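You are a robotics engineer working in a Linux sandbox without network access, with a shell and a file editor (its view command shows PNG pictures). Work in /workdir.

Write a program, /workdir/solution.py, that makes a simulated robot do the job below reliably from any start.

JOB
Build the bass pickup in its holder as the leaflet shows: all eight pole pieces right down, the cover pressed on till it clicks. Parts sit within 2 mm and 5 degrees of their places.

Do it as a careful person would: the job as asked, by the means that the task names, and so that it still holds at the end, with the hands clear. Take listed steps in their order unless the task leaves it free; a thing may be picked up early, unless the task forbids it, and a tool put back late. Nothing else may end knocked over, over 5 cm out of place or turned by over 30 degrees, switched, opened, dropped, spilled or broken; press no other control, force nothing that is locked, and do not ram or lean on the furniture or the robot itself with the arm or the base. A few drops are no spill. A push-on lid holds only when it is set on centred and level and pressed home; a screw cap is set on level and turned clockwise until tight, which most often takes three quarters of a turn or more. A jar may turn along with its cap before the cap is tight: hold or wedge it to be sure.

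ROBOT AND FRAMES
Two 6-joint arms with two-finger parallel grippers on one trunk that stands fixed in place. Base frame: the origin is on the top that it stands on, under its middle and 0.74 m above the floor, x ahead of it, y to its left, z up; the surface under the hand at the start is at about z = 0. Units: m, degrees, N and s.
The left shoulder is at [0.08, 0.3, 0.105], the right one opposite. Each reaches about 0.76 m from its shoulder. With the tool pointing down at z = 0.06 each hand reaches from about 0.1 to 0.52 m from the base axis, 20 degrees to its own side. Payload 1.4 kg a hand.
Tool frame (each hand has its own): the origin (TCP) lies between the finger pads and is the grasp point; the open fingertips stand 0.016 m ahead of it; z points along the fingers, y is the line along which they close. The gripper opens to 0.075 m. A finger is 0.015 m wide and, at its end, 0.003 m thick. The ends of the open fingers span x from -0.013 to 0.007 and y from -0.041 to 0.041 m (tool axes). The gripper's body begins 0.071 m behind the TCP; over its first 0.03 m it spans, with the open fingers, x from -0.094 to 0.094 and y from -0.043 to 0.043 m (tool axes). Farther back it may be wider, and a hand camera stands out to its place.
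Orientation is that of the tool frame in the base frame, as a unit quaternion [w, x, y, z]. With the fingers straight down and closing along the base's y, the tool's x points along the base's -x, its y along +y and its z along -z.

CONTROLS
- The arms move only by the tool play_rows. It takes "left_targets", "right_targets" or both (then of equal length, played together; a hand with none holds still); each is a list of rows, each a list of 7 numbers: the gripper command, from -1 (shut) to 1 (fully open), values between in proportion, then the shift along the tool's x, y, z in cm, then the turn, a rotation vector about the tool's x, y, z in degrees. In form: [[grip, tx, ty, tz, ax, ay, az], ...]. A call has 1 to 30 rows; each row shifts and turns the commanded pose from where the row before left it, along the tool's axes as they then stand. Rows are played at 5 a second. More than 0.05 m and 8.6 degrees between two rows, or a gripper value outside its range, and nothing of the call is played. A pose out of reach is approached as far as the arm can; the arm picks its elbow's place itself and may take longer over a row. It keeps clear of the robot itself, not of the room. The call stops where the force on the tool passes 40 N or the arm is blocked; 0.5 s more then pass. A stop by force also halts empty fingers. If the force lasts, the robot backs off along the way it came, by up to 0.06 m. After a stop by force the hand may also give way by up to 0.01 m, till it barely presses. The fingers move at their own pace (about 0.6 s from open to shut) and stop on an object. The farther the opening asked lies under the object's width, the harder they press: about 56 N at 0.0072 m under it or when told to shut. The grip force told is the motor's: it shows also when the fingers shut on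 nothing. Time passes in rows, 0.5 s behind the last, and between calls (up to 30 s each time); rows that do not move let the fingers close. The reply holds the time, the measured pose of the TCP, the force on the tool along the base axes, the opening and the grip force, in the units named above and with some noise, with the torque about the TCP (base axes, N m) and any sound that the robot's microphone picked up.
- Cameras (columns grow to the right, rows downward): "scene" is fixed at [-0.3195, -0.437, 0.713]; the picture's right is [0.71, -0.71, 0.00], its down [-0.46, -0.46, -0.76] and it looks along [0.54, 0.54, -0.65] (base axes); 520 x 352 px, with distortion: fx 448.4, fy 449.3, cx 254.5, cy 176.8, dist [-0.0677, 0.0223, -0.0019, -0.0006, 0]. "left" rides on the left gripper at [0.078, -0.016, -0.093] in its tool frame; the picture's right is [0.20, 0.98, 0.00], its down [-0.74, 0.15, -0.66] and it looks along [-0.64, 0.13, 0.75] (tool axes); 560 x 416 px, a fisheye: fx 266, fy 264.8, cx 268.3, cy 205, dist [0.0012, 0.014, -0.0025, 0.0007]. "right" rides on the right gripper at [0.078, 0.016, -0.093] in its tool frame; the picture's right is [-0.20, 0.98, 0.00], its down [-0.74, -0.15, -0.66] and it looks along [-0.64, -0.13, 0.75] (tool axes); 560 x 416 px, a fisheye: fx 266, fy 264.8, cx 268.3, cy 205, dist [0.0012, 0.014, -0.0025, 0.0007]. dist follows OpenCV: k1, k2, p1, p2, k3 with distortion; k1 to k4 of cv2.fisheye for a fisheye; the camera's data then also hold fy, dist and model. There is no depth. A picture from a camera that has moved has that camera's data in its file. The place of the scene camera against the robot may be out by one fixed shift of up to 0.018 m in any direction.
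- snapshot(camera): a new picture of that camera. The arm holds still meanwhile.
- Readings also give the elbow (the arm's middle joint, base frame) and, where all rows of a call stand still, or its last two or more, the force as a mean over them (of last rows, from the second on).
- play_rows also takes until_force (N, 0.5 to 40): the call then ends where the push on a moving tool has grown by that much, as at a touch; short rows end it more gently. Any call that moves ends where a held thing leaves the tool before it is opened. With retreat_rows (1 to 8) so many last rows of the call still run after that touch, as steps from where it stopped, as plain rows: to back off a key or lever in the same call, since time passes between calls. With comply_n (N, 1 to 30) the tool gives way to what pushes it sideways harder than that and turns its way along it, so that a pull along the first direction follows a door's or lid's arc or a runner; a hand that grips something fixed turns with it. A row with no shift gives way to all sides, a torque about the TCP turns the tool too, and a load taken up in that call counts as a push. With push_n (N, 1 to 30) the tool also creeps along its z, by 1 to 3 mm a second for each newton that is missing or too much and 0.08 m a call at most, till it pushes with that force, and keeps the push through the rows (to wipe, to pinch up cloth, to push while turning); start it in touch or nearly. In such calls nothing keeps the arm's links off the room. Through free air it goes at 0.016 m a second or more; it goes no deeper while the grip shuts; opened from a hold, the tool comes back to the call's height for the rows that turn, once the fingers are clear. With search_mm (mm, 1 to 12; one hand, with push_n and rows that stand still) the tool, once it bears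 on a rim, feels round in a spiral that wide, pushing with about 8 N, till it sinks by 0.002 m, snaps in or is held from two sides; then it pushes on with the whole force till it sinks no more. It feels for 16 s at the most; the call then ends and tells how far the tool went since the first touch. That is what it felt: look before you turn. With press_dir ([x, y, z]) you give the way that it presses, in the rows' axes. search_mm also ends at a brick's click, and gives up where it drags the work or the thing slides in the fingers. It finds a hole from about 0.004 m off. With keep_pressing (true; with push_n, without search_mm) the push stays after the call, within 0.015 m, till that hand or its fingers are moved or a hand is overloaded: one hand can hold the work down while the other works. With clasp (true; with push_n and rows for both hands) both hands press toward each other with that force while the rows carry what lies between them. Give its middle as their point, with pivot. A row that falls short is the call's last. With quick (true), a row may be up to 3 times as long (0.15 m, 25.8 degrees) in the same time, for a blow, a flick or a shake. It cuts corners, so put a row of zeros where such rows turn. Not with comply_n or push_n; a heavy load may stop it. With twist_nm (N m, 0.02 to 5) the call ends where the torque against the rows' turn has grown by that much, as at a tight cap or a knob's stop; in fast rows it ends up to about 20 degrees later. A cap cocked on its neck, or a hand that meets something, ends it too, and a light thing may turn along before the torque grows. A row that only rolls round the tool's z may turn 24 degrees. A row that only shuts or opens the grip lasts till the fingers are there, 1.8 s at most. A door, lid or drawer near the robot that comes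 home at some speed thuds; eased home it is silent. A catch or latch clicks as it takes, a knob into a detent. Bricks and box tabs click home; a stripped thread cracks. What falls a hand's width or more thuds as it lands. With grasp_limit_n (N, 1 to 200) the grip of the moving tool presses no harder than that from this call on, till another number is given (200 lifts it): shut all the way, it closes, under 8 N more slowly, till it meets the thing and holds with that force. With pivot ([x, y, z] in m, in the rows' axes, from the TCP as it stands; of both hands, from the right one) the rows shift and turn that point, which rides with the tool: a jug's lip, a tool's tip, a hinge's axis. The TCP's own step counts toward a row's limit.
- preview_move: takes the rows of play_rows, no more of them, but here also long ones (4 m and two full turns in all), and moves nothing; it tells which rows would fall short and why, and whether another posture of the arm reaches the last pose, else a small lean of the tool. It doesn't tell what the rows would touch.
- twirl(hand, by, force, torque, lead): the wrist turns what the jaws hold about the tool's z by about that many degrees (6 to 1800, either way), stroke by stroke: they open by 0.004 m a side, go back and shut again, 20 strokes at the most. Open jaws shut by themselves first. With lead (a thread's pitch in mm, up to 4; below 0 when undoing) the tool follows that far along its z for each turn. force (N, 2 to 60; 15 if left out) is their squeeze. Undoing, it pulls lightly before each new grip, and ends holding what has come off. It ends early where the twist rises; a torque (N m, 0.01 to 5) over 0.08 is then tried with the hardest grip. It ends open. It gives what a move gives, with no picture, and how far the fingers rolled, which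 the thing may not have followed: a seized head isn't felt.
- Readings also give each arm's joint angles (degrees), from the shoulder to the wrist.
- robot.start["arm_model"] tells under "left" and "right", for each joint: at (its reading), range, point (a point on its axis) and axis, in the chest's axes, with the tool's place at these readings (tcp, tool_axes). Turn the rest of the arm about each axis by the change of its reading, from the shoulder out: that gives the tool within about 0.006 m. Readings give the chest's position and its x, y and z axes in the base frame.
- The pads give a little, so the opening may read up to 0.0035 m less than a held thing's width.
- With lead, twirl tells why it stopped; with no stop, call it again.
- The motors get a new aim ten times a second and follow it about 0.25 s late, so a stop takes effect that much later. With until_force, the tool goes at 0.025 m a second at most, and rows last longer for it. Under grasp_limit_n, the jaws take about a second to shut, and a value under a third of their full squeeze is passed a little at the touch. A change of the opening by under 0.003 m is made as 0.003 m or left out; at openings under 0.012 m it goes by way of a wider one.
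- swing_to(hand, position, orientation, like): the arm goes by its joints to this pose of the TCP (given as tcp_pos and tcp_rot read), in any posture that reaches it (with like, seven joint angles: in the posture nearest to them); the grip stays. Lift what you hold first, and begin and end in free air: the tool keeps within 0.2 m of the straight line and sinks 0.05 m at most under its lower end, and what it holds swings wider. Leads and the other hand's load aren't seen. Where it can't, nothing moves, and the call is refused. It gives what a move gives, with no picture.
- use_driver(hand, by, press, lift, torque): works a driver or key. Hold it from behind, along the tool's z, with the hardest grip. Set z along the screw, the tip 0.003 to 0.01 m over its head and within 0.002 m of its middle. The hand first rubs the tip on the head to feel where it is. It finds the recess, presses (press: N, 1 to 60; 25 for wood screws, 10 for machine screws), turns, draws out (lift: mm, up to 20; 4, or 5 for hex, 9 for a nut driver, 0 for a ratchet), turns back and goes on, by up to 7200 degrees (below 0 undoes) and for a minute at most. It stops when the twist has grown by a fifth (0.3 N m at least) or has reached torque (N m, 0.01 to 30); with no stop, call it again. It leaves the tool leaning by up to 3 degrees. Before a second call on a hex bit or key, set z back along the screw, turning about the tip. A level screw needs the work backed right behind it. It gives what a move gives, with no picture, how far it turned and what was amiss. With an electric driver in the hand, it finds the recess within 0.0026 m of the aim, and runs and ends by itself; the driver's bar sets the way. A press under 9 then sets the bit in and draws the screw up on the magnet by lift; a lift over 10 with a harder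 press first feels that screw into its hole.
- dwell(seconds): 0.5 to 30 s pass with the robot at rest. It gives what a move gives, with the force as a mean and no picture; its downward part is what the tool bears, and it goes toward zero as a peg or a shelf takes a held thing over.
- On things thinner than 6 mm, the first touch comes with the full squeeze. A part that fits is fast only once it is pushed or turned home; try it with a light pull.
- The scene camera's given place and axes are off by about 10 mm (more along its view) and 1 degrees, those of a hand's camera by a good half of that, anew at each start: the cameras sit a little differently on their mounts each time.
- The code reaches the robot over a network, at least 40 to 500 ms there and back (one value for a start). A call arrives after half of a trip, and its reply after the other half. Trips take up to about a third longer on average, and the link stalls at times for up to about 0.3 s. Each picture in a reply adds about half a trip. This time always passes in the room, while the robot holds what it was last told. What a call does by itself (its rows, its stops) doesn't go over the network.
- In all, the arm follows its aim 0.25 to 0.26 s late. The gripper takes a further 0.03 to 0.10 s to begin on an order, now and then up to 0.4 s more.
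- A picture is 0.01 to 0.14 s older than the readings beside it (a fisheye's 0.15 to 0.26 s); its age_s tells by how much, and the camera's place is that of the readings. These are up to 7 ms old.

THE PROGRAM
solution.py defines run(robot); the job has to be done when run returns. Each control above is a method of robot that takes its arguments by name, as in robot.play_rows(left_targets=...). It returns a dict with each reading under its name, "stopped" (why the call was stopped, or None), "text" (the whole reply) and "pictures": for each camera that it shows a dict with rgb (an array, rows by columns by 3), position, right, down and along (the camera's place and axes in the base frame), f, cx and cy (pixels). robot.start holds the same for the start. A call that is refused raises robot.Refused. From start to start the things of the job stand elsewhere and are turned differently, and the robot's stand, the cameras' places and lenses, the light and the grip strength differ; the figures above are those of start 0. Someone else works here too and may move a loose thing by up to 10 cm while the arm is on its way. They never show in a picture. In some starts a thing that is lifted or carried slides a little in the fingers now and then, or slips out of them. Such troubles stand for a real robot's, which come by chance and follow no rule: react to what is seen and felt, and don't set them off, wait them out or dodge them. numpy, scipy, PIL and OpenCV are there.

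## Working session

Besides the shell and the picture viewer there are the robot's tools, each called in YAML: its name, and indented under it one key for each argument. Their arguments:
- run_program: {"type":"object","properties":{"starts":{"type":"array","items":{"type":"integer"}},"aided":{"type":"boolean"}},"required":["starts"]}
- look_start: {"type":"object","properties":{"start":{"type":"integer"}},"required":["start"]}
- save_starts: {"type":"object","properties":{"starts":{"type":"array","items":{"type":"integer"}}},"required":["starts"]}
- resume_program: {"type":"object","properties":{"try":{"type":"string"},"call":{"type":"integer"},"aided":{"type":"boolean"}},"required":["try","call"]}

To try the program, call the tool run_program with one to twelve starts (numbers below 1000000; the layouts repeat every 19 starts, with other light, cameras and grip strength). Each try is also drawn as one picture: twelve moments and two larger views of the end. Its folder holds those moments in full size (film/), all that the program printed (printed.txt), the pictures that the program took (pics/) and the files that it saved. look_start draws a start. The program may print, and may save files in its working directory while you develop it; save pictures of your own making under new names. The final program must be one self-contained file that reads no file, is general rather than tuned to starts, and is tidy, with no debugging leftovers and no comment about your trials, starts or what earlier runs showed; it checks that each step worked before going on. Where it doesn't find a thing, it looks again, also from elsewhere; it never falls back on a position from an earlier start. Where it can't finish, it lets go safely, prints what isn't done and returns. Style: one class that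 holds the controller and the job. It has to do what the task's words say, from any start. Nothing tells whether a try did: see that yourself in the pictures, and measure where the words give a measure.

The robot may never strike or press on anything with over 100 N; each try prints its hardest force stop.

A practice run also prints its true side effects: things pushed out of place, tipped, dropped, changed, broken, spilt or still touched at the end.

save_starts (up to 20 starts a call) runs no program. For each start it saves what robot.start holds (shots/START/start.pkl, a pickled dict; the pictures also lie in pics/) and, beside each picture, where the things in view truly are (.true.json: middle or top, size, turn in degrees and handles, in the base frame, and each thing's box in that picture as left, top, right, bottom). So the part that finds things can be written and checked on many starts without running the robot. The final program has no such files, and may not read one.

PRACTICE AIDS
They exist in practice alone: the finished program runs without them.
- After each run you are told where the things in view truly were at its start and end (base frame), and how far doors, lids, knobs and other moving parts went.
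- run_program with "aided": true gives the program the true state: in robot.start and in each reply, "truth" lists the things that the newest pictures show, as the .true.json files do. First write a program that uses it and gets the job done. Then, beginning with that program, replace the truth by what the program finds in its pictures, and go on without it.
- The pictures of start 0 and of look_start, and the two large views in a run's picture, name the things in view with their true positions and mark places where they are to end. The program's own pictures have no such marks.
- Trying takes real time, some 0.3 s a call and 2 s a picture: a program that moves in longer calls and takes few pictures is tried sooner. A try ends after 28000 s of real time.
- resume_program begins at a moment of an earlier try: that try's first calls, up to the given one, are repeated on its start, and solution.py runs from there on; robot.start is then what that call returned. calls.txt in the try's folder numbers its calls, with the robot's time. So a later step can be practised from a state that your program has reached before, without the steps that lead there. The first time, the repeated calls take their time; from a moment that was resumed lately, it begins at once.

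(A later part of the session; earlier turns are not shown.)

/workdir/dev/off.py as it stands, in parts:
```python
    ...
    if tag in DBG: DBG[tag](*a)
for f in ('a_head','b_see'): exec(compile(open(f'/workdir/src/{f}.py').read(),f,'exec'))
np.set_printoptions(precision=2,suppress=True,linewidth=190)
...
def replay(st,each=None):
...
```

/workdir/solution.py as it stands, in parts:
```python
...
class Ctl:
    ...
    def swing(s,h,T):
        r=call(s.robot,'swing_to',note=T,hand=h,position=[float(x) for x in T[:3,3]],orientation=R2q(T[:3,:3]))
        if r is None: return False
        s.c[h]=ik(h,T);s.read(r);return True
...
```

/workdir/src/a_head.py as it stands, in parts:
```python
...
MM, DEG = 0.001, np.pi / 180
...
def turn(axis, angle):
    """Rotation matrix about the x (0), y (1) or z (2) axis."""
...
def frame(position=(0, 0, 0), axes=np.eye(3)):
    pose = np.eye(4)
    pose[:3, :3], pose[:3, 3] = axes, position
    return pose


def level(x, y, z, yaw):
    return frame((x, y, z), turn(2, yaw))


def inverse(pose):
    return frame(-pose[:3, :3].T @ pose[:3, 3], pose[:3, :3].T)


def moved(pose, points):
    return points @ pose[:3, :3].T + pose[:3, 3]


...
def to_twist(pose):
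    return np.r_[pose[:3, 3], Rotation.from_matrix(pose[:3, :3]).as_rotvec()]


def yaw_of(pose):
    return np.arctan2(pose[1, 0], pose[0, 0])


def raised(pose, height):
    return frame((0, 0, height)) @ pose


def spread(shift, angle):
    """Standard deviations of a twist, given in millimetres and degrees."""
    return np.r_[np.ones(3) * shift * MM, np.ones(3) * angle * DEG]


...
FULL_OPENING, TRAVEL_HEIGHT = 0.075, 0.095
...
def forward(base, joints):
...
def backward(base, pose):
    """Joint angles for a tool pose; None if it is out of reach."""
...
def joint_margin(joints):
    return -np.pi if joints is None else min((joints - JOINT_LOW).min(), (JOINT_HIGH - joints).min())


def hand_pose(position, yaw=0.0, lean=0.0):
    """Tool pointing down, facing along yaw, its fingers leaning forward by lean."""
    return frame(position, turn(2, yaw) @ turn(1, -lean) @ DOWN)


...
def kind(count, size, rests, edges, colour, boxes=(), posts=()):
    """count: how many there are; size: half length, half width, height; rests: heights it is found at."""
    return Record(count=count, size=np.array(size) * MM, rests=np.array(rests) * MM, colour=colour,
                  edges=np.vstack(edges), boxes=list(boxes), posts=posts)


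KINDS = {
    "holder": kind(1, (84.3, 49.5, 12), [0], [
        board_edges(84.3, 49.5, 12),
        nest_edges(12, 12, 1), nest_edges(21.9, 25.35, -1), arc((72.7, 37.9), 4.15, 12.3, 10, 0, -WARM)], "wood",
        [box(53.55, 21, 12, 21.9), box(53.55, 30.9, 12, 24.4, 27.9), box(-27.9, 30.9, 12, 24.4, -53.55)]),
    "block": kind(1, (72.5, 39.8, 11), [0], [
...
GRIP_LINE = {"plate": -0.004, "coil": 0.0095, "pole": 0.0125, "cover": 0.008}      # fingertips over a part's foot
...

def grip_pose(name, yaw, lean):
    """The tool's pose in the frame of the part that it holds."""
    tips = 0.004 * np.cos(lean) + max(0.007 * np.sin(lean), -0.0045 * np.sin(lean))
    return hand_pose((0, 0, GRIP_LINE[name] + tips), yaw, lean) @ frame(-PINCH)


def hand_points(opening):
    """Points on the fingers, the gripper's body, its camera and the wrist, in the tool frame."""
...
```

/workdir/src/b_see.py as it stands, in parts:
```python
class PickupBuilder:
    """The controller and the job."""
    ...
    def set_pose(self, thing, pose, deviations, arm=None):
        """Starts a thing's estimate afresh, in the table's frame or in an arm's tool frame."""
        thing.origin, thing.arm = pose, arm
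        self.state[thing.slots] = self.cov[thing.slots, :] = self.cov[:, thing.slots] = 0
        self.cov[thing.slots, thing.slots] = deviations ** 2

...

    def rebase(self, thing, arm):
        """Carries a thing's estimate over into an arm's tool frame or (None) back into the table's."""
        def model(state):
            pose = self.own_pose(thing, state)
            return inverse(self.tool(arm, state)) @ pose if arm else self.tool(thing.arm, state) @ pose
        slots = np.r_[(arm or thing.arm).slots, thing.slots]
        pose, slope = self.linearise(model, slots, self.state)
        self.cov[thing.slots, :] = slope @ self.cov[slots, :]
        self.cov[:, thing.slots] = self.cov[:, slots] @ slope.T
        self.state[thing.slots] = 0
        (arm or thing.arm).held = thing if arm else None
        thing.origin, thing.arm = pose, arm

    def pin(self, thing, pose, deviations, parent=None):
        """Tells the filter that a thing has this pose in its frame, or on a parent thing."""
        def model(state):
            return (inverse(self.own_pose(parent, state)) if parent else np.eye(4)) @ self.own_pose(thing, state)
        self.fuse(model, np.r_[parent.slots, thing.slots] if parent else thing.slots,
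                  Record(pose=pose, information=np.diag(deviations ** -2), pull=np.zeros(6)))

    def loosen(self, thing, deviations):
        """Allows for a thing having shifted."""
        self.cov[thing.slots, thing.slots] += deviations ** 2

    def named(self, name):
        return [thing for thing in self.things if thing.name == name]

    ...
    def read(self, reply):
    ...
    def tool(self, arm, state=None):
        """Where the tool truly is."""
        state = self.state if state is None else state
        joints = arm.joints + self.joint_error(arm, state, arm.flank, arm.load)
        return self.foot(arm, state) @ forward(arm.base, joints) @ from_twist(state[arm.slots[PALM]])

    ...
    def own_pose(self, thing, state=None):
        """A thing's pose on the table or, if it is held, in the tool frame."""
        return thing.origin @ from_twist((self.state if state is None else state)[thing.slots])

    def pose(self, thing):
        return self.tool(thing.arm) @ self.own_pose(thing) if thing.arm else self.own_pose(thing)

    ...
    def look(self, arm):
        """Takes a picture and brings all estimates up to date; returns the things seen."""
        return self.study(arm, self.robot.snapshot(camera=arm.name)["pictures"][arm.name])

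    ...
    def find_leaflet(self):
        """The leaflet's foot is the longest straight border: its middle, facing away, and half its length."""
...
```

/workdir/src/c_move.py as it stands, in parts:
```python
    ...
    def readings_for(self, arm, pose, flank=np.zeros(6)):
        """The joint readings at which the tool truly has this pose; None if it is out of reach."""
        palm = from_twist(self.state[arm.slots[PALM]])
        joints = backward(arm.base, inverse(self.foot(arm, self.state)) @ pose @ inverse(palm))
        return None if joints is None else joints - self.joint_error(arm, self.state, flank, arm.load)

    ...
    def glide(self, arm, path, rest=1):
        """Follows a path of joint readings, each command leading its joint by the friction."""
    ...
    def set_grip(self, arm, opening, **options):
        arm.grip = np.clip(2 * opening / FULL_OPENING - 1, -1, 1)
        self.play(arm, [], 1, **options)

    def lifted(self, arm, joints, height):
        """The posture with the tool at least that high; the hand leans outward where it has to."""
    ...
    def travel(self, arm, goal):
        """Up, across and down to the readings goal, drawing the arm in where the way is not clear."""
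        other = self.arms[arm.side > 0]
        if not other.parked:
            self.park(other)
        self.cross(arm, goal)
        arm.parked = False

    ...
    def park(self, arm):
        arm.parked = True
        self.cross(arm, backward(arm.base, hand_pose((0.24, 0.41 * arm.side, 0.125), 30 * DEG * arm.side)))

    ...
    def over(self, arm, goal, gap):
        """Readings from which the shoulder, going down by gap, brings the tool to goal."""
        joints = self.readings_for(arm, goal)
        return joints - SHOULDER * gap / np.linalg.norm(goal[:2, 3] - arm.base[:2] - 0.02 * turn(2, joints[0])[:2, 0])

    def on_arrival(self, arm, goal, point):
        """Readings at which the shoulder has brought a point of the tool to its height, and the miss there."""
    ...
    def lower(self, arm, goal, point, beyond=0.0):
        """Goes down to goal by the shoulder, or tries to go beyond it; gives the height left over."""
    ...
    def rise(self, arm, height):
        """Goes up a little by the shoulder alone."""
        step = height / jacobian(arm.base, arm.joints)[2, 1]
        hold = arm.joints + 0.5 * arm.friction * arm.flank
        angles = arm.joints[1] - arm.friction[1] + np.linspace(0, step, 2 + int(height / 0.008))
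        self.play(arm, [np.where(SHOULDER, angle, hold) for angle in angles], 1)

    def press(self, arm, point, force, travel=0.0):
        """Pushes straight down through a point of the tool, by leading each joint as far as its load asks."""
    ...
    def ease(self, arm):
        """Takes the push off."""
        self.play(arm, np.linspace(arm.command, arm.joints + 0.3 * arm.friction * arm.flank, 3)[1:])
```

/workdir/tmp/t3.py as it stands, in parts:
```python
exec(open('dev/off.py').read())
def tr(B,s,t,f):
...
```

```bash
cd /workdir; python3 - <<'E'
p='src/a_head.py';s=open(p).read()
a=s.index("PINCH = ");b=s.index("def grip_pose")
s=s[:a]+'''def handling(grip_line, entry, depth, turns, miss, tilt, yaw):
    """grip_line: height of the fingertips over the part's foot; entry: height over its seat at which it first
    touches; depth: how far it is led in from there; turns: in how many ways it fits; then the misses that will do."""
    return Record(grip_line=grip_line * MM, entry=entry * MM, depth=depth * MM, turns=np.arange(turns) * 2 * np.pi / turns,
                  tolerance=spread(miss, (tilt, tilt, yaw)))


HANDLING = {"plate": handling(-4, 3.5, 3.5, 2, 0.5, 1.2, 0.6), "coil": handling(9.5, 7.4, 3, 2, 0.4, 1.2, 0.5),
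            "pole": handling(12.5, 14, 8, 24, 0.35, 1.2, 25), "cover": handling(8, 14.1, 11, 2, 0.5, 1.2, 0.6)}
PINCH = np.array([0, 0, 0.012])      # the point between the pads that a part is held at
NEST_FLOOR, ROW, PITCH = 0.0219, 0.012, 0.019
MAST_RADIUS = 0.05


'''+s[b:]
s=s.replace("def grip_pose(name, yaw, lean):","def grip_pose(name, lean):").replace("hand_pose((0, 0, GRIP_LINE[name] + tips), yaw, lean)","hand_pose((0, 0, HANDLING[name].grip_line + tips), 0, lean)")
open(p,'w').write(s)
p='src/b_see.py';s=open(p).read()
s=s.replace("def rebase(self, thing, arm):","def rebase(self, thing, arm, spin=0.0):").replace('''            pose = self.own_pose(thing, state)
            return inverse(self.tool''','''            pose = self.own_pose(thing, state) @ level(0, 0, 0, spin)
            return inverse(self.tool''')
open(p,'w').write(s)
E
cat > src/d_job.py <<'E'

    # ------------------------------------------------------------ choosing a grip

    def posture_cost(self, arm, pose, points, spared):
        """How awkward it is for an arm to work at a tool pose; infinite where it cannot."""
        joints = self.readings_for(arm, pose)
        margin = min(joint_margin(joints), joint_margin(self.readings_for(arm, raised(pose, 0.008))))
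        if margin < 2.5 * DEG:
            return np.inf
        room = self.room(moved(pose, points), spared)
        if room < 0.001 or moved(pose, points)[:, 2].min() < 0.001:
            return np.inf
        return (4 * DEG / margin) ** 2 + 0.004 / room + 0.4 * joints[5] ** 2 + joints[4] ** 2 + joints[1] ** 2

    def best_turn(self, arm, name, place, grip, opening, spared):
        """Cost and turn of the best of the ways in which a part fits on a place."""
        points = hand_points(opening)
        return min((self.posture_cost(arm, place @ level(0, 0, 0, spin) @ grip, points, spared), spin)
                   for spin in HANDLING[name].turns)

    def plan(self, thing, seat, arms=None):
        """The hand, lean and turn with which a part is best taken to its seat."""
        width, best = 2 * thing.kind.size[1], Record(cost=np.inf)
        for arm in arms or self.arms:
            for lean in np.array([5, 10, 0, 15, 20, 25, 30, 35, -8, -16]) * DEG:
                grip, cost = grip_pose(thing.name, lean), ((lean - 5 * DEG) / (12 * DEG)) ** 2 + 0.3 * arm.parked
                if cost < best.cost:
                    taking, spin = self.best_turn(arm, thing.name, self.pose(thing), grip, width + 0.015, [thing])
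                    cost += taking
                if cost < best.cost:
                    cost += self.best_turn(arm, thing.name, self.release_pose(thing, seat), grip, width + 0.004, seat.spared)[0]
                if cost < best.cost:
                    best = Record(cost=cost, arm=arm, spin=spin, grip=grip, lean=lean)
        return best if best.cost < np.inf else None

    def seat_pose(self, seat):
        return self.pose(seat.parent) @ seat.offset

    def release_pose(self, thing, seat):
        how = HANDLING[thing.name]
        return raised(self.seat_pose(seat), how.entry - how.depth)

    # ------------------------------------------------------------ taking and seating

    def go_to(self, arm, joints):
        """A short straight move."""
        count = 1 + int(np.linalg.norm(forward(arm.base, joints)[:3, 3] - forward(arm.base, arm.joints)[:3, 3]) / 0.012)
        return self.glide(arm, np.linspace(arm.joints, joints, count + 1)[1:])

    def above(self, arm, pose, height):
        return self.lifted(arm, self.readings_for(arm, pose), pose[2, 3] + height)

    def take(self, thing, plan):
        arm, width = plan.arm, 2 * thing.kind.size[1]

        def goal():
            return self.pose(thing) @ level(0, 0, 0, plan.spin) @ plan.grip
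        arm.grip = 2 * (width + 0.015) / FULL_OPENING - 1
        self.travel(arm, self.above(arm, goal(), 0.045))
        shot = self.look(arm)
        if id(thing) not in shot.fits:
            return False
        self.go_to(arm, self.over(arm, goal(), thing.kind.size[2] - HANDLING[thing.name].grip_line + 0.005))
        self.settle(arm, goal(), PINCH, spread(1.0, (1.5, 1.5, 10 if thing.name == "pole" else 2)))
        left = self.lower(arm, goal(), PINCH)
        dbg('say', 'lowered, left', left * 1000)
        self.set_grip(arm, 0, grasp_limit_n=40)
        dbg('say', 'opening', arm.opening)
        if not width - 0.005 < arm.opening < width + 0.002:
            return False
        spin = plan.spin
        if thing.name == "pole":
            spin = yaw_of(inverse(self.pose(thing)) @ self.tool(arm) @ inverse(plan.grip))
        self.rebase(thing, arm, spin)
        held = self.own_pose(thing)
        dbg('say', 'in hand', to_twist(plan.grip @ held) / spread(1, 1))
        aligned = frame(held[:3, 3] * (1, 0, 1), turn(1, np.arctan2(held[0, 2], held[2, 2])))
        self.loosen(thing, spread((0.3, 5, 0.3), (5, 0.5, 5)))
        self.pin(thing, aligned, spread((1e3, 0.25, 1e3), (0.3, 1e3, 0.3)))
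        self.rise(arm, 0.015)
        return True

    def insert(self, thing, seat):
        arm, how, width = thing.arm, HANDLING[thing.name], 2 * thing.kind.size[1]
        spin = self.best_turn(arm, thing.name, self.release_pose(thing, seat), inverse(self.own_pose(thing)), width + 0.004, seat.spared)[1]

        def goal(depth=0.0):
            return raised(self.seat_pose(seat), how.entry - depth) @ level(0, 0, 0, spin) @ inverse(self.own_pose(thing))

        def foot():
            return self.own_pose(thing)[:3, 3]
        self.travel(arm, self.above(arm, goal(), 0.025))
        self.loosen(thing, spread((0.5, 0.1, 0.5), (0.1, 0.5, 0.1)))
        self.look(arm)
        self.go_to(arm, self.over(arm, goal(), 0.005))
        for attempt in range(4):
            self.settle(arm, goal(), foot(), how.tolerance)
            self.look(arm)
            self.settle(arm, goal(), foot(), how.tolerance)
            left = self.lower(arm, goal(), foot(), 0.005)
            dbg('say', 'touch: left', left * 1000, 'miss', self.on_arrival(arm, goal(), foot())[1] / spread(1, 1), 'force', arm.force)
            self.look(arm)
            if left < -0.002:
                break
            self.rise(arm, 0.005)
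        else:
            return False
        self.press(arm, foot(), 5, max(0, how.depth + left))
        dbg('say', 'pressed: depth', (moved(goal(), foot()) - moved(self.tool(arm), foot())) * 1000, 'force', arm.force)
        if thing.name == "cover":
            self.press(arm, foot(), 25, 0.003)
            dbg('say', 'pressed: depth', (moved(goal(), foot()) - moved(self.tool(arm), foot())) * 1000, 'force', arm.force)
        self.look(arm)
        self.ease(arm)
        self.rebase(thing, None)
        self.set_grip(arm, width + 0.005)
        thing.seat = seat
        self.loosen(thing, spread((1, 1, 10), (2, 2, 2)))
        self.pin(thing, seat.offset @ level(0, 0, 0, spin), spread((0.3, 0.3, 1.0), (0.5, 0.3, 0.4 if thing.name != "pole" else 1e3)), seat.parent)
        self.rise(arm, 0.022)
        self.look(arm)
        dbg('say', 'seated', to_twist(inverse(self.seat_pose(seat) @ level(0, 0, 0, spin)) @ self.pose(thing)) / spread(1, 1))
        return True

    def fill(self, name, parent, offset):
        seat = Record(parent=parent, offset=frame(offset), spared=[parent])
        plans = [(self.plan(thing, seat), thing) for thing in self.named(name) if thing.seat is None]
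        plan, thing = min(((plan, thing) for plan, thing in plans if plan), key=lambda pair: pair[0].cost)
        dbg('say', '=== fill', name, plan.arm.name, 'lean', plan.lean / DEG, 'cost', plan.cost, self.pose(thing)[:3, 3])
        if not (self.take(thing, plan) and self.insert(thing, seat)):
            raise RuntimeError("failed")
        dbg('checkpoint', self)
        return thing

    def survey(self):
        views = [(0.33, 0.29, 0.12, 0, 0, 0.075), (0.24, 0.25, 0.14, -90, 0, 0.04), (0.17, 0.10, 0.12, -100, 0, 0.02),
                 (0.32, 0.06, 0.12, -45, 10, 0.02)]
        for arm in self.arms:
            self.swing(arm, backward(arm.base, hand_pose((0.33, 0.29 * arm.side, 0.12))))
        for arm in self.arms[::-1]:
            for x, y, z, yaw, lean, opening in views:
                arm.grip = 2 * opening / FULL_OPENING - 1
                self.travel(arm, backward(arm.base, hand_pose((x, y * arm.side, z), yaw * DEG * arm.side, lean * DEG)))
                self.look(arm)
        self.leaflet = self.find_leaflet()
        dbg('say', 'survey', [thing.name for thing in self.things])
        dbg('checkpoint', self)

    def seated(self, name):
        return [thing for thing in self.named(name) if thing.seat]

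    def build(self):
        if not self.things:
            self.survey()
        holder = self.named("holder")[0]
        if not self.seated("plate"):
            self.fill("plate", holder, (0, 0, NEST_FLOOR))
        plate = self.seated("plate")[0]
        rows = sorted((-ROW, ROW), key=lambda y: moved(self.pose(plate), np.array([0, y, 0]))[0])
        for y in rows[len(self.seated("coil")):]:
            self.fill("coil", plate, (0, y, plate.kind.size[2]))
        for coil, x in [(coil, x) for coil in sorted(self.seated("coil"), key=lambda coil: self.pose(coil)[0, 3])
                        for x in np.arange(-1.5, 2) * PITCH][len(self.seated("pole")):]:
            self.fill("pole", coil, (x, 0, 0))
        self.fill("cover", plate, (0, 0, plate.kind.size[2]))
        for arm in self.arms:
            self.park(arm)


def run(robot):
    PickupBuilder(robot).build()
E
cat > dev/hooks.py <<'E'


# ======== development hooks
import pickle, time, traceback, os
np.set_printoptions(precision=2, suppress=True, linewidth=200)
LOG, TXT, NCALL = [], [], [0]
def say(*a):
    TXT.append('%3d ' % NCALL[0] + ' '.join(('%.3f' % x if isinstance(x, (float, np.floating)) else str(x)) for x in a))
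def _played(B, arm, r):
    for l in r['text'].split('\n'):
        if not l.startswith(('left_', 'right_', 'time_s', 'chest', 'left joints allow', 'right joints allow')): say('   >>', l[:300])
    if r['stopped']: say('   STOP', r['stopped'])
def _state(B):
    return pickle.dumps({k: v for k, v in B.__dict__.items() if k != 'robot'})
def _checkpoint(B):
    open('cp_%d.pkl' % NCALL[0], 'wb').write(_state(B)); say('CHECKPOINT')
_tr = []
def _study(B, s, lost):
    say('   look', s.arm.name, ' '.join(_tr), ('LOST ' + str([t.name for t in lost])) if lost else ''); _tr.clear()
    LOG.append(('state', NCALL[0], _state(B)))
DBG = dict(say=say, played=_played, checkpoint=_checkpoint, study=_study,
    track=lambda B, s, t, f: (t.arm or t.seat or f.match < 0.55 or f.surprise > 12) and _tr.append('%s%s:%.2f/%.0f' % ('*' if t.arm else '+' if t.seat else '', t.name[:3], f.match, f.surprise)),
    settle=lambda B, a, k, m: say('     settle', k, m / spread(1, 1)),
    nudge=lambda B, a, step, target, flank: say('       nudge', step / DEG, 'err', (a.joints - target) * flank / DEG),
    cross=lambda B, a, room, rad: (room < 0.012 or rad) and say('   cross room', room, rad))
def dbg(tag, *a):
    if tag in DBG: DBG[tag](*a)
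class Spy:
    def __init__(s, robot): s.r = robot; s.start = robot.start; s.Refused = robot.Refused; s.B = None
    def __getattr__(s, name):
        def f(**k):
            if name == 'snapshot': LOG.append(('before', NCALL[0] + 1, _state(s.B)))
            NCALL[0] += 1
            r = getattr(s.r, name)(**k)
            LOG.append(('call', NCALL[0], name, k, r)); return r
        return f
def run(robot):
    spy = Spy(robot); t0 = time.time()
    try:
        if RESUME:
            B = PickupBuilder.__new__(PickupBuilder); B.__dict__.update(pickle.load(open(RESUME, 'rb'))); B.robot = spy
            NCALL[0] = int(RESUME.split('_')[-1][:-4])
            for t in B.things: t.kind = KINDS[t.name]
        else:
            LOG.append(('start', 0, robot.start)); B = PickupBuilder(spy)
        spy.B = B
        eval(ENTRY)
    except Exception:
        say(traceback.format_exc()); print(traceback.format_exc()[-600:])
    finally:
        say('real', time.time() - t0, 'cpu', time.process_time(), 'pics', sum(l[0] == 'before' for l in LOG))
        open('log.txt', 'w').write('\n'.join(TXT) + '\n'); pickle.dump(LOG, open('log.pkl', 'wb'))
E
cat > dev/build.py <<'E'
import sys,re
parts=[open(f'/workdir/src/{f}.py').read() for f in ('a_head','b_see','c_move','d_job')]
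s=''.join(parts)
if sys.argv[1]=='final':
    s='\n'.join(l for l in s.split('\n') if not l.strip().startswith('dbg(') and not l.endswith('#D'))
else:
    resume=sys.argv[2] if len(sys.argv)>2 and sys.argv[2]!='-' else None
    if resume: resume='/workdir/runs/'+resume
    extra=open(sys.argv[3]).read() if len(sys.argv)>3 else ''
    s+=open('/workdir/dev/hooks.py').read()+f'RESUME={resume!r}\nENTRY={"experiment(B)" if extra else "B.build()"!r}\n'+extra
compile(s,'solution','exec');open('/workdir/solution.py','w').write(s);print('built',len(s.split('\n')),'lines')
E
sed -i "s/for f in ('a_head','b_see'): exec(compile(open(f'\/workdir\/src\/{f}.py').read(),f,'exec'))/exec(compile(''.join(open(f'\/workdir\/src\/{f}.py').read() for f in ('a_head','b_see','c_move','d_job')),'src','exec'))/" dev/off.py; head -6 dev/off.py
cat > tmp/pl1.py <<'E'
exec(open('dev/off.py').read())
out={}
for st in range(19):
    B,tr=replay(st);B.leaflet=B.find_leaflet();out[st]={k:v for k,v in B.__dict__.items() if k!='robot'}
pickle.dump(out,open('tmp/surveyed.pkl','wb'))
E
cat > tmp/pl2.py <<'E'
exec(open('dev/off.py').read())
D=pickle.load(open('tmp/surveyed.pkl','rb'))
for st in range(19):
    B=PickupBuilder.__new__(PickupBuilder);B.__dict__.update(D[st]);H=B.named('holder')[0];txt='';t0=time.time()
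    def do(name,parent,off):
        global txt
        seat=Record(parent=parent,offset=frame(off),spared=[parent]);P=[(B.plan(t,seat),t) for t in B.named(name) if t.seat is None]
        if not P: txt+=' none';return
        p,t=min(P,key=lambda a:a[0].cost if a[0] else 1e9)
        txt+=' %s%d/%.0f'%(p.arm.name[0],round(p.lean/DEG),p.cost) if p else ' X(%s %.2f %.2f)'%(name,*B.pose(t)[:2,3])
        B.set_pose(t,B.seat_pose(seat),spread(1,1));t.seat=seat;return t
    pl=do('plate',H,(0,0,NEST_FLOOR));rows=sorted((-ROW,ROW),key=lambda y:moved(B.pose(pl),np.array([0,y,0]))[0])
    cs=[do('coil',pl,(0,y,0.0026)) for y in rows];txt+=' |'
    for c in cs:
        for x in np.arange(-1.5,2)*PITCH: do('pole',c,(x,0,0))
    txt+=' |';do('cover',pl,(0,0,.0026));print(st,'%.3f'%B.pose(H)[1,3],txt,'%.0fs'%(time.time()-t0))
E
python3 tmp/pl1.py && python3 tmp/pl2.py
```

```text
import pickle,sys,time,json,glob
DBG={}
def dbg(tag,*a):
    if tag in DBG: DBG[tag](*a)
exec(compile(''.join(open(f'/workdir/src/{f}.py').read() for f in ('a_head','b_see','c_move','d_job')),'src','exec'))
np.set_printoptions(precision=2,suppress=True,linewidth=190)
0 0.074  l5/2 l5/1 X(coil 0.36 0.17) | l5/1 l5/2 l10/2 l10/2 r5/2 r5/2 r5/3 r10/3 | r5/2 10s
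1 0.075  l5/1 l5/1 X(coil 0.40 0.04) | l5/1 r10/2 r10/2 l10/2 r5/2 r10/3 r10/3 r10/2 | r5/3 12s
2 0.025  l5/2 l10/1 X(coil 0.41 0.02) | r5/1 l10/1 r10/2 r10/2 r5/2 r10/2 r10/3 r10/3 | r5/2 9s
3 0.225  l0/2 l5/2 X(coil 0.44 0.22) | l5/1 l5/1 l5/2 l5/2 l5/2 l10/2 l10/3 l35/12 | l5/3 9s
4 0.125  l5/1 l5/1 X(coil 0.42 0.18) | l5/1 l10/2 l10/2 l10/3 l10/3 l10/3 l10/3 l15/4 | l10/3 10s
5 0.124  l5/1 l5/2 X(coil 0.15 0.27) | l5/1 l5/2 l10/2 l10/3 l10/2 l10/3 l10/3 l15/4 | r15/4 10s
6 0.024  l5/1 l5/1 X(coil 0.15 0.05) | r5/1 r5/2 r10/2 r10/2 r5/2 r10/2 r5/2 r10/3 | r5/2 9s
7 0.024  l5/2 l5/1 X(coil 0.39 0.25) | r10/1 r5/1 r10/2 l5/2 r5/2 r10/2 r5/2 r5/3 | r5/2 10s
8 0.075  l5/1 l5/1 X(coil 0.22 0.11) | l5/1 l10/2 l10/2 r10/2 r10/2 r10/3 r10/3 l10/3 | r10/3 10s
9 0.025  l5/1 l5/2 X(coil 0.20 0.07) | r5/1 r10/2 l10/2 r5/2 r5/2 r10/3 r10/3 r10/3 | r10/3 9s
10 -0.026  l5/2 r5/1 X(coil 0.34 0.13) | r5/1 r5/1 r5/2 r5/2 r5/2 r5/2 r5/2 r5/2 | r5/2 8s
11 0.074  l5/1 l5/1 X(coil 0.43 0.28) | l5/1 r10/2 l10/2 l10/2 r5/2 r10/2 r10/3 l10/3 | r5/3 11s
12 0.075  l5/1 l5/1 X(coil 0.38 0.20) | l5/1 r10/2 r10/2 l5/2 r5/3 r10/3 l10/3 r10/3 | r5/3 11s
13 0.025  l5/1 l5/1 X(coil 0.42 0.10) | r5/1 r5/2 r10/2 r10/2 r5/2 r10/3 r5/5 none | r5/3 8s
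14 0.125  l5/2 l5/1 X(coil 0.18 0.19) | l5/1 r10/2 l10/2 l10/3 l10/3 r15/3 r15/6 l35/9 | r15/4 11s
15 0.025  l5/2 r10/2 X(coil 0.42 0.05) | r5/1 r5/2 r5/2 r10/2 r5/2 r5/2 r10/3 none | r5/3 7s
16 0.024  l5/1 l5/1 X(coil 0.18 0.09) | r5/1 r5/2 r10/2 r5/2 r5/2 l10/2 r10/3 r10/3 | r5/3 11s
17 0.123  l5/1 l5/2 X(coil 0.45 0.21) | l5/1 l10/2 l10/2 l10/2 l10/2 l10/3 l15/3 r20/4 | l10/3 10s
18 -0.075  r5/1 r10/2 X(coil 0.39 0.10) | r5/1 r5/1 r5/2 r10/2 r5/1 r5/2 r5/2 r5/2 | r10/2 8s
```

```bash
cd /workdir; sed -i 's/seat = Record(parent=parent, offset=frame(offset), spared=\[parent\])/seat = Record(parent=parent, offset=frame(offset), spared=[parent] + self.seated("coil") * (name == "coil"))/' src/d_job.py; python3 dev/build.py dev
```

```text
built 1333 lines
```

run_program:
  starts: [1]
  aided: true

```text
start 1: the program ran to its end; ended at 50 s after 22 calls; force stops 0; side effects: none; picture: runs/010_start1/film.png
truly, at the start (base frame, m): pickup baseplate middle [0.191, 0.207, 0.023], turned -102.0 degrees; pickup coil middle [0.397, 0.042, 0.007], turned -100.0 degrees; pickup coil middle [0.392, 0.258, 0.007], turned -175.0 degrees; pole piece middle [0.245, -0.145, 0.015], turned -79.0 degrees; pole piece middle [0.387, -0.259, 0.011], turned 53.0 degrees; pole piece middle [0.274, -0.065, 0.015], turned -79.0 degrees; pole piece middle [0.281, -0.101, 0.015], turned -79.0 degrees; pole piece middle [0.288, -0.136, 0.015], turned -79.0 degrees; pole piece middle [0.275, -0.252, 0.011], turned -150.0 degrees; pickup cover middle [0.415, -0.157, 0.009], turned -92.0 degrees; leaflet middle [0.605, 0.152, 0.133], turned -92.0 degrees; pole block middle [0.263, -0.123, 0.006], turned -79.0 degrees; plate rest middle [0.191, 0.207,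 0.009], turned -102.0 degrees
truly, at the end (base frame, m): pickup baseplate middle [0.191, 0.207, 0.023], turned -102.0 degrees; pickup coil middle [0.397, 0.042, 0.007], turned -100.0 degrees; pickup coil middle [0.392, 0.258, 0.007], turned -175.0 degrees; pole piece middle [0.22, 0.082, 0.011], turned -113.0 degrees; pole piece middle [0.245, -0.145, 0.015], turned -79.0 degrees; pole piece middle [0.387, -0.259, 0.011], turned 53.0 degrees; pole piece middle [0.288, -0.136, 0.015], turned -79.0 degrees; pole piece middle [0.275, -0.252, 0.011], turned -150.0 degrees; pickup cover middle [0.415, -0.157, 0.009], turned -92.0 degrees; plate rest middle [0.191, 0.207, 0.009], turned -102.0 degrees; pole block middle [0.263, -0.123, 0.006], turned -79.0 degrees; leaflet middle [0.605, 0.152, 0.133], turned -92.0 degrees
 fill
    if not (self.take(thing, plan) and self.insert(thing, seat)):
            ~~~~~~~~~^^^^^^^^^^^^^
  File "solution.py", line 1171, in take
    self.settle(arm, goal(), PINCH, spread(1.0, (1.5, 1.5, 10 if thing.name == "pole" else 2)))
    ~~~~~~~~~~~^^^^^^^^^^^^^^^^^^^^^^^^^^^^^^^^^^^^^^^^^^^^^^^^^^^^^^^^^^^^^^^^^^^^^^^^^^^^^^^^
  File "solution.py", line 1057, in settle
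    free = [0, 3, 4, 5] + [2] * (flank[2] > 0 or np.linalg.norm(miss) > 6)
                          ~~~~^~~~~~~~~~~~~~~~~~~~~~~~~~~~~~~~~~~~~~~~~~~~
TypeError: can't multiply sequence by non-int of type 'numpy.bool'
```

```bash
cd /workdir; sed -i 's/free = \[0, 3, 4, 5\] + \[2\] \* (flank\[2\] > 0 or np.linalg.norm(miss) > 6)/free = [0, 2, 3, 4, 5] if flank[2] > 0 or np.linalg.norm(miss) > 6 else [0, 3, 4, 5]/' src/c_move.py; head -30 runs/010_start1/log.txt; ls runs/010_start1; tail -5 runs/010_start1/calls.txt
```

```text
  4    look right  
  6    look right  
  8    look right blo:0.96/12 
 10    look right  
 13    look left  
 15    look left  
 17    look left  
 19    look left  
 19 survey ['cover', 'pole', 'pole', 'block', 'holder', 'pole', 'pole', 'pole', 'pole', 'pole', 'pole', 'coil', 'coil', 'plate']
 19 CHECKPOINT
 19 === fill plate left lean 5.000 cost 1.116 [0.19 0.21 0.02]
 21    look left  
 22      settle 0 [ 2.23 -1.8  -0.01 -1.   -0.74  0.11]
 22 Traceback (most recent call last):
  File "solution.py", line 1325, in run
    eval(ENTRY)
    ~~~~^^^^^^^
  File "<string>", line 1, in <module>
  File "solution.py", line 1264, in build
    self.fill("plate", holder, (0, 0, NEST_FLOOR))
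    ~~~~~~~~~^^^^^^^^^^^^^^^^^^^^^^^^^^^^^^^^^^^^^
  File "solution.py", line 1237, in fill
    if not (self.take(thing, plan) and self.insert(thing, seat)):
            ~~~~~~~~~^^^^^^^^^^^^^
  File "solution.py", line 1171, in take
    self.settle(arm, goal(), PINCH, spread(1.0, (1.5, 1.5, 10 if thing.name == "pole" else 2)))
    ~~~~~~~~~~~^^^^^^^^^^^^^^^^^^^^^^^^^^^^^^^^^^^^^^^^^^^^^^^^^^^^^^^^^^^^^^^^^^^^^^^^^^^^^^^^
  File "solution.py", line 1057, in settle
    free = [0, 3, 4, 5] + [2] * (flank[2] > 0 or np.linalg.norm(miss) > 6)
                          ~~~~^~~~~~~~~~~~~~~~~~~~~~~~~~~~~~~~~~~~~~~~~~~~
calls.txt
cp_19.pkl
film
film.png
log.pkl
log.txt
pics
printed.txt
solution.py
18 43.2 s play_rows
19 43.5 s snapshot
20 47.6 s play_rows
21 47.9 s snapshot
22 50.0 s play_rows
```

```bash
cd /workdir; python3 dev/build.py dev 010_start1/cp_19.pkl
```

```text
built 1333 lines
```

resume_program:
  try: "010_start1"
  call: 19
  aided: true

```text
start 1: the program ran to its end; ended at 233 s after 113 calls; force stops 0; side effects: wk coil0 is still touched; picture: runs/011_start1/film.png
truly, at the start (base frame, m): pickup baseplate middle [0.191, 0.207, 0.023], turned -102.0 degrees; pickup coil middle [0.397, 0.042, 0.007], turned -100.0 degrees; pickup coil middle [0.392, 0.258, 0.007], turned -175.0 degrees; pole piece middle [0.245, -0.145, 0.015], turned -79.0 degrees; pole piece middle [0.387, -0.259, 0.011], turned 53.0 degrees; pole piece middle [0.274, -0.065, 0.015], turned -79.0 degrees; pole piece middle [0.281, -0.101, 0.015], turned -79.0 degrees; pole piece middle [0.288, -0.136, 0.015], turned -79.0 degrees; pole piece middle [0.275, -0.252, 0.011], turned -150.0 degrees; pickup cover middle [0.415, -0.157, 0.009], turned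 -92.0 degrees; leaflet middle [0.605, 0.152, 0.133], turned -92.0 degrees; pole block middle [0.263, -0.123, 0.006], turned -79.0 degrees; plate rest middle [0.191, 0.207, 0.009], turned -102.0 degrees
truly, at the end (base frame, m): pickup baseplate middle [0.312, 0.075, 0.027], turned -90.0 degrees; pickup coil middle [0.322, 0.075, 0.041], turned -90.0 degrees; pickup coil middle [0.299, 0.075, 0.032], turned 90.0 degrees; pole piece middle [0.22, 0.082, 0.011], turned -113.0 degrees; pole piece middle [0.067, -0.026, 0.011], turned 3.0 degrees; pole piece middle [0.245, -0.145, 0.015], turned -79.0 degrees; pole piece middle [0.387, -0.259, 0.011], turned 53.0 degrees; pole piece middle [0.281, -0.101, 0.015], turned -79.0 degrees; pole piece middle [0.288, -0.136, 0.015], turned -79.0 degrees; pole piece middle [0.275, -0.252, 0.011], turned -150.0 degrees; pickup cover middle [0.415, -0.157, 0.009], turned -92.0 degrees; plate rest middle [0.191, 0.207, 0.009], turned -102.0 degrees; pole block middle [0.263, -0.123, 0.006], turned -79.0 degrees; leaflet middle [0.605, 0.152, 0.133], turned -92.0 degrees
Traceback (most recent call last):
  File "solution.py", line 1325, in run
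    eval(ENTRY)
    ~~~~^^^^^^^
  File "<string>", line 1, in <module>
  File "solution.py", line 1268, in build
    self.fill("coil", plate, (0, y, plate.kind.size[2]))
    ~~~~~~~~~^^^^^^^^^^^^^^^^^^^^^^^^^^^^^^^^^^^^^^^^^^^
  File "solution.py", line 1238, in fill
    raise RuntimeError("failed")
RuntimeError: failed
```

```bash
cd /workdir; cut -c1-170 runs/011_start1/log.txt | head -150
```

```text
 19 === fill plate left lean 5.000 cost 1.116 [0.19 0.21 0.02]
 21    look left  
 22      settle 0 [ 2.36 -2.2  -0.01 -0.87 -0.74  0.01]
 23        nudge [ 0.   0.   0.  -0.7  0.   0. ] err [ 0.04  0.33  0.05 -0.1   0.06  0.11]
 23      settle 1 [ 0.35 -0.55 -0.01 -0.44 -0.19  0.14]
 24 lowered, left -0.976
 25 opening 0.054
 25 in hand [ 0.66  1.37  2.39  1.08 -0.89  0.25]
 28    look left *pla:0.73/7 
 29      settle 0 [ 1.3   0.43 -0.   -0.23 -0.31  0.09]
 30        nudge [ 0.    0.    0.   -0.15  0.39  0.  ] err [-0.01 -0.04  0.07 -0.09 -0.2   0.01]
 30      settle 1 [ 0.92 -0.06 -0.   -0.34 -0.15  0.09]
 31        nudge [ 0.    0.    0.   -0.16  0.19  0.  ] err [-0.01  0.01  0.    0.13 -0.1  -0.  ]
 31      settle 2 [-0.14  0.65 -0.   -0.2   0.13  0.09]
 32        nudge [0.   0.   0.   0.   0.17 0.34] err [ 0.05  0.03  0.05  0.02 -0.19 -0.16]
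 32      settle 3 [ 0.16  0.34 -0.   -0.18  0.08 -0.46]
 33    look left *pla:0.52/0 
 33      settle 0 [ 0.11  0.04 -0.   -0.14  0.04 -0.43]
 34 touch: left -2.203 miss [-0.03  1.5   0.   -0.08  0.23 -0.19] force [-3.   0.   4.4]
 35    look left *pla:0.80/15 
 36 pressed: depth [-0.1   0.33  3.03] force [ 1.8 -2.4 10.8]
 37    look left *pla:0.84/3 
 41    look left +pla:0.86/3 
 41 seated [-0.19 -0.21  0.37  0.21  0.17  0.24]
 41 CHECKPOINT
 41 === fill coil left lean 5.000 cost 0.810 [ 0.39  0.26 -0.  ]
 43    look left  
 44      settle 0 [ 1.88 -0.04 -0.    0.28 -0.41 -0.34]
 45        nudge [ 0.    0.    0.   -0.42  0.   -0.3 ] err [-0.03 -0.    0.19 -0.11  0.09 -0.21]
 45      settle 1 [ 1.46 -0.2  -0.    0.35 -0.16  0.15]
 46        nudge [ 0.    0.    0.   -0.32  0.    0.  ] err [-0.06  0.04  0.17 -0.05  0.17  0.09]
 46      settle 2 [ 1.05  0.03 -0.    0.55  0.05  0.  ]
 47 lowered, left -0.140
 48 opening 0.022
 48 in hand [ 1.23  1.19  0.33  0.58  0.02 -0.04]
 51    look left +pla:0.76/1 *coi:0.88/3 
 52      settle 0 [ 0.06 -2.12 -0.   -0.13  0.   -0.5 ]
 53        nudge [ 0.    0.    0.   -0.27 -0.49 -0.47] err [ 0.   -0.    0.2   0.33  0.19  0.17]
 53      settle 1 [-0.66  0.02 -0.    0.5   0.22 -0.15]
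 54        nudge [0.   0.   0.   0.   0.   0.33] err [ 0.02 -0.05  0.18 -0.02  0.1   0.18]
 54      settle 2 [ 0.19 -0.8   0.    0.39  0.2  -0.65]
 55        nudge [ 0.    0.    0.    0.   -0.26 -0.82] err [0.   0.06 0.16 0.16 0.06 0.12]
 55      settle 3 [ 0.16 -0.32  0.    0.63  0.21  0.07]
 56    look left +pla:0.57/1 *coi:0.91/3 
 56      settle 0 [ 0.97 -1.21  0.    0.79  0.    0.24]
 57        nudge [ 0.    0.    0.   -0.35  0.    0.22] err [ 0.07 -0.06 -0.05 -0.11  0.03 -0.3 ]
 57      settle 1 [0.26 0.06 0.   0.95 0.21 0.41]
 58        nudge [0.   0.   0.   0.   0.   0.05] err [ 0.   -0.01  0.01 -0.01 -0.   -0.05]
 58      settle 2 [ 0.28 -0.07  0.    0.94  0.2   0.4 ]
 59        nudge [0.   0.   0.   0.   0.   0.03] err [ 0.01  0.02  0.05  0.03 -0.   -0.03]
 59      settle 3 [ 0.41 -0.1   0.    0.95  0.21  0.41]
 60        nudge [ 0.    0.    0.    0.    0.   -0.04] err [-0.    0.    0.01 -0.01  0.   -0.06]
 60      settle 4 [ 0.39 -0.19  0.    0.94  0.21  0.51]
 61        nudge [ 0.    0.    0.   -0.14  0.13  0.49] err [ 0.02  0.    0.03  0.03 -0.05  0.01]
 61      settle 5 [0.24 0.17 0.   1.   0.34 0.03]
 62 touch: left -6.407 miss [-0.9   1.51  0.    1.24  0.72  0.01] force [ 0.4 -0.7  1.7]
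 63    look left +pla:0.57/1 *coi:0.88/1 
 64 pressed: depth [0.37 0.34 7.83] force [-0.7  1.3  8.2]
 65    look left +pla:0.56/3 *coi:0.90/1 
 69    look left +pla:0.75/1 +coi:0.90/3 
 69 seated [-0.3  -0.07  0.02  0.14 -0.14  0.12]
 69 CHECKPOINT
 69 === fill coil left lean 5.000 cost 1.903 [0.4  0.04 0.  ]
 71    look left +pla:0.97/3 +coi:1.00/2 
 72      settle 0 [ 1.6  -0.79 -0.   -0.45 -0.19 -0.25]
 73        nudge [ 0.    0.    0.   -0.3   0.   -0.59] err [ 0.01 -0.    0.11 -0.51 -0.    0.19]
 73      settle 1 [ 2.28 -1.69 -0.   -0.61 -0.36  0.13]
 74        nudge [ 0.    0.    0.   -0.63  0.    0.  ] err [-0.01  0.01  0.01  0.06  0.    0.1 ]
 74      settle 2 [ 0.01  0.2  -0.   -0.15  0.17  0.02]
 75 lowered, left 0.534
 76 opening 0.022
 76 in hand [ 0.18  0.8   2.48  0.02 -0.38  0.08]
 79    look left +pla:0.90/3 *coi:0.88/3 +coi:0.79/0 
 80      settle 0 [ 4.29 -4.83 -0.   -0.86 -1.08 -0.15]
 81        nudge [ 0.    0.    0.   -1.34 -0.15 -0.14] err [ 0.    0.11  0.18 -1.23 -0.25 -0.14]
 81      settle 1 [ 4.32 -5.2  -0.   -0.89 -0.96 -0.14]
 82        nudge [ 0.    0.    0.   -1.42 -0.2   0.  ] err [ 0.05  0.03  0.11 -1.35 -0.48  0.09]
 82      settle 2 [ 3.97 -5.74 -0.   -1.07 -0.74 -0.  ]
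 83        nudge [ 0.    0.    0.   -1.44 -0.39  0.  ] err [-0.06 -0.01 -0.01 -1.23 -0.52  0.21]
 83      settle 3 [ 2.49 -5.65 -0.   -1.01 -0.48  0.13]
 84        nudge [ 0.    0.    0.   -1.22 -0.66  0.16] err [ 0.13  0.07  0.04 -1.13 -0.64 -0.04]
 84      settle 4 [ 3.19 -4.69 -0.   -0.95 -0.45  0.1 ]
 85        nudge [ 0.    0.    0.   -1.17 -0.33  0.  ] err [-0.03  0.02  0.01  0.5   0.75  0.1 ]
 85      settle 5 [-0.28  3.03 -0.    1.08  0.11  0.22]
 86        nudge [0.   0.   0.   0.46 0.62 0.18] err [ 0.02 -0.02  0.18  0.8   0.33  0.28]
 86      settle 6 [-1.44  2.95 -0.    1.06  0.53  0.34]
 87    look left +pla:0.98/2 *coi:0.87/3 +coi:0.78/1 
 87      settle 0 [-0.91  2.55 -0.    1.5   0.31  0.23]
 88        nudge [0.   0.   0.   0.49 0.39 0.2 ] err [ 0.08 -0.07 -0.06  0.24  0.11 -0.01]
 88      settle 1 [-0.38  1.72 -0.    1.12  0.31  0.1 ]
 89        nudge [0.   0.   0.   0.31 0.29 0.  ] err [ 0.03  0.01  0.02 -0.32  0.31  0.09]
 89      settle 2 [ 1.82 -0.26 -0.    0.67 -0.17  0.2 ]
 90        nudge [ 0.    0.    0.   -0.34  0.36  0.18] err [-0.02 -0.02 -0.04 -0.09 -0.05  0.09]
 90      settle 3 [-0.08 -0.42 -0.    0.55  0.29  0.07]
 91 touch: left 0.181 miss [-0.04 -0.25 -0.    0.57  0.29  0.2 ] force [-2.   2.4  5. ]
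 92    look left +pla:1.00/1 *coi:0.90/0 +coi:0.77/0 
 93      settle 0 [ 0.22 -0.27 -0.    0.47  0.35  0.26]
 94        nudge [0. 0. 0. 0. 0. 0.] err [ 0.05 -0.01  0.04  0.07  0.08  0.  ]
 94      settle 1 [ 0.31 -0.03 -0.    0.57  0.34  0.26]
 95    look left +pla:1.00/1 *coi:0.88/0 +coi:0.77/1 
 95      settle 0 [ 0.6  -0.83 -0.    0.57  0.21  0.27]
 96        nudge [ 0.    0.    0.   -0.25  0.    0.28] err [ 0.06 -0.08  0.07 -0.07 -0.06 -0.13]
 96      settle 1 [ 0.71 -0.3  -0.    0.63  0.34 -0.05]
 97        nudge [ 0.    0.    0.   -0.12  0.   -0.21] err [ 0.05  0.02  0.04 -0.08 -0.02 -0.22]
 97      settle 2 [ 0.86 -0.09 -0.    0.64  0.38 -0.  ]
 98        nudge [ 0.    0.    0.   -0.14  0.16  0.  ] err [-0.01  0.04  0.1  -0.46 -0.14  0.2 ]
 98      settle 3 [ 1.33 -2.28 -0.    0.15  0.33  0.15]
 99        nudge [ 0.    0.    0.   -0.55 -0.18  0.15] err [ 0.03 -0.01 -0.04 -0.41 -0.27  0.35]
 99      settle 4 [ 0.53 -1.74 -0.    0.19  0.52  0.39]
100        nudge [ 0.    0.    0.   -0.38 -0.2   0.39] err [ 0.01  0.01  0.02 -0.3  -0.29  0.08]
100      settle 5 [ 0.33 -1.75 -0.    0.18  0.61  0.08]
101        nudge [ 0.    0.    0.   -0.3  -0.31  0.  ] err [-0.03  0.04  0.06 -0.29 -0.22  0.1 ]
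101      settle 6 [ 0.48 -1.83 -0.    0.24  0.57  0.17]
102 touch: left 0.543 miss [ 0.8  -1.77 -0.    0.29  0.48  0.27] force [0.  0.3 6. ]
103    look left +pla:1.00/2 *coi:0.90/0 +coi:0.74/3 
104      settle 0 [ 0.33 -2.54 -0.    0.42  0.38  0.02]
105        nudge [ 0.    0.    0.   -0.41 -0.47  0.  ] err [ 0.2  -0.04  0.03 -0.01 -0.17 -0.  ]
105      settle 1 [ 0.78  0.57 -0.    0.93  0.48  0.3 ]
106        nudge [0.   0.   0.   0.   0.29 0.  ] err [ 0.08  0.02  0.    0.08 -0.08 -0.01]
106      settle 2 [-0.17  0.09 -0.    0.71  0.78  0.31]
107    look left +pla:1.00/2 *coi:0.85/0 +coi:0.77/5 
107      settle 0 [ 0.1  -0.86 -0.    0.68  0.6   0.28]
108        nudge [ 0.   0.   0.  -0.2  0.   0.5] err [-0.04 -0.03 -0.02 -0.27  0.11 -0.01]
108      settle 1 [ 0.72 -0.96 -0.    0.72  0.44 -0.27]
109        nudge [ 0.    0.    0.   -0.25  0.    0.  ] err [-0.09  0.04  0.06 -0.24  0.1   0.  ]
109      settle 2 [ 0.73 -1.26 -0.    0.8   0.38 -0.35]
110        nudge [ 0.    0.    0.   -0.25 -0.17 -0.35] err [-0.    0.01  0.01 -0.16 -0.17 -0.25]
110      settle 3 [ 0.43 -0.98 -0.    0.86  0.45 -0.25]
111        nudge [ 0.    0.    0.   -0.17 -0.16 -0.25] err [ 0.19  0.07  0.04  0.01 -0.06  0.15]
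111      settle 4 [ 0.84  0.86 -0.    1.05  0.54  0.41]
112        nudge [0.   0.   0.   0.   0.4  0.23] err [ 0.   -0.02 -0.02  0.03  0.3  -0.06]
112      settle 5 [ 0.44  0.55 -0.    1.01  0.61  0.05]
113        nudge [0.   0.   0.   0.   0.21 0.  ] err [ 0.01  0.05  0.09  0.27 -0.19  0.1 ]
113      settle 6 [-1.07  0.22 -0.    0.88  1.06  0.14]
114 touch: left 0.440 miss [-0.71  0.62 -0.    0.87  1.07  0.24] force [0.4 0.  6.3]
115    look left +pla:1.00/1 *coi:0.87/0 +coi:0.78/3 
116      settle 0 [-1.75 -0.57 -0.    0.93  1.13 -0.04]
117        nudge [ 0.    0.    0.    0.2  -0.49  0.  ] err [ 0.17 -0.04  0.03 -0.4  -0.4   0.1 ]
117      settle 1 [ 1.33 -1.38 -0.    0.56  0.63  0.28]
118        nudge [ 0.    0.    0.   -0.43  0.    0.21] err [ 0.02  0.02  0.02 -0.37  0.01  0.01]
118      settle 2 [ 1.31 -1.35 -0.    0.6   0.65  0.06]
119        nudge [ 0.   0.   0.  -0.4  0.   0. ] err [-0.13  0.01  0.   -0.4   0.08  0.1 ]
119      settle 3 [ 0.89 -1.84 -0.    0.66  0.59  0.03]
120        nudge [ 0.   0.   0.  -0.4 -0.2  0. ] err [ 0.11  0.01  0.01 -0.32 -0.2  -0.  ]
120      settle 4 [ 1.28 -0.94 -0.    0.72  0.65  0.17]
121        nudge [ 0.    0.    0.   -0.33  0.    0.  ] err [ 0.05  0.01 -0.   -0.33  0.02  0.1 ]
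121      settle 5 [ 1.38 -0.75 -0.    0.73  0.64  0.3 ]
122        nudge [ 0.    0.    0.   -0.35  0.17  0.27] err [ 0.03  0.01  0.02 -0.18  0.14  0.17]
122      settle 6 [ 0.94 -0.24 -0.    0.83  0.78  0.22]
123    look left +pla:1.00/2 *coi:0.89/0 +coi:0.77/10 
```

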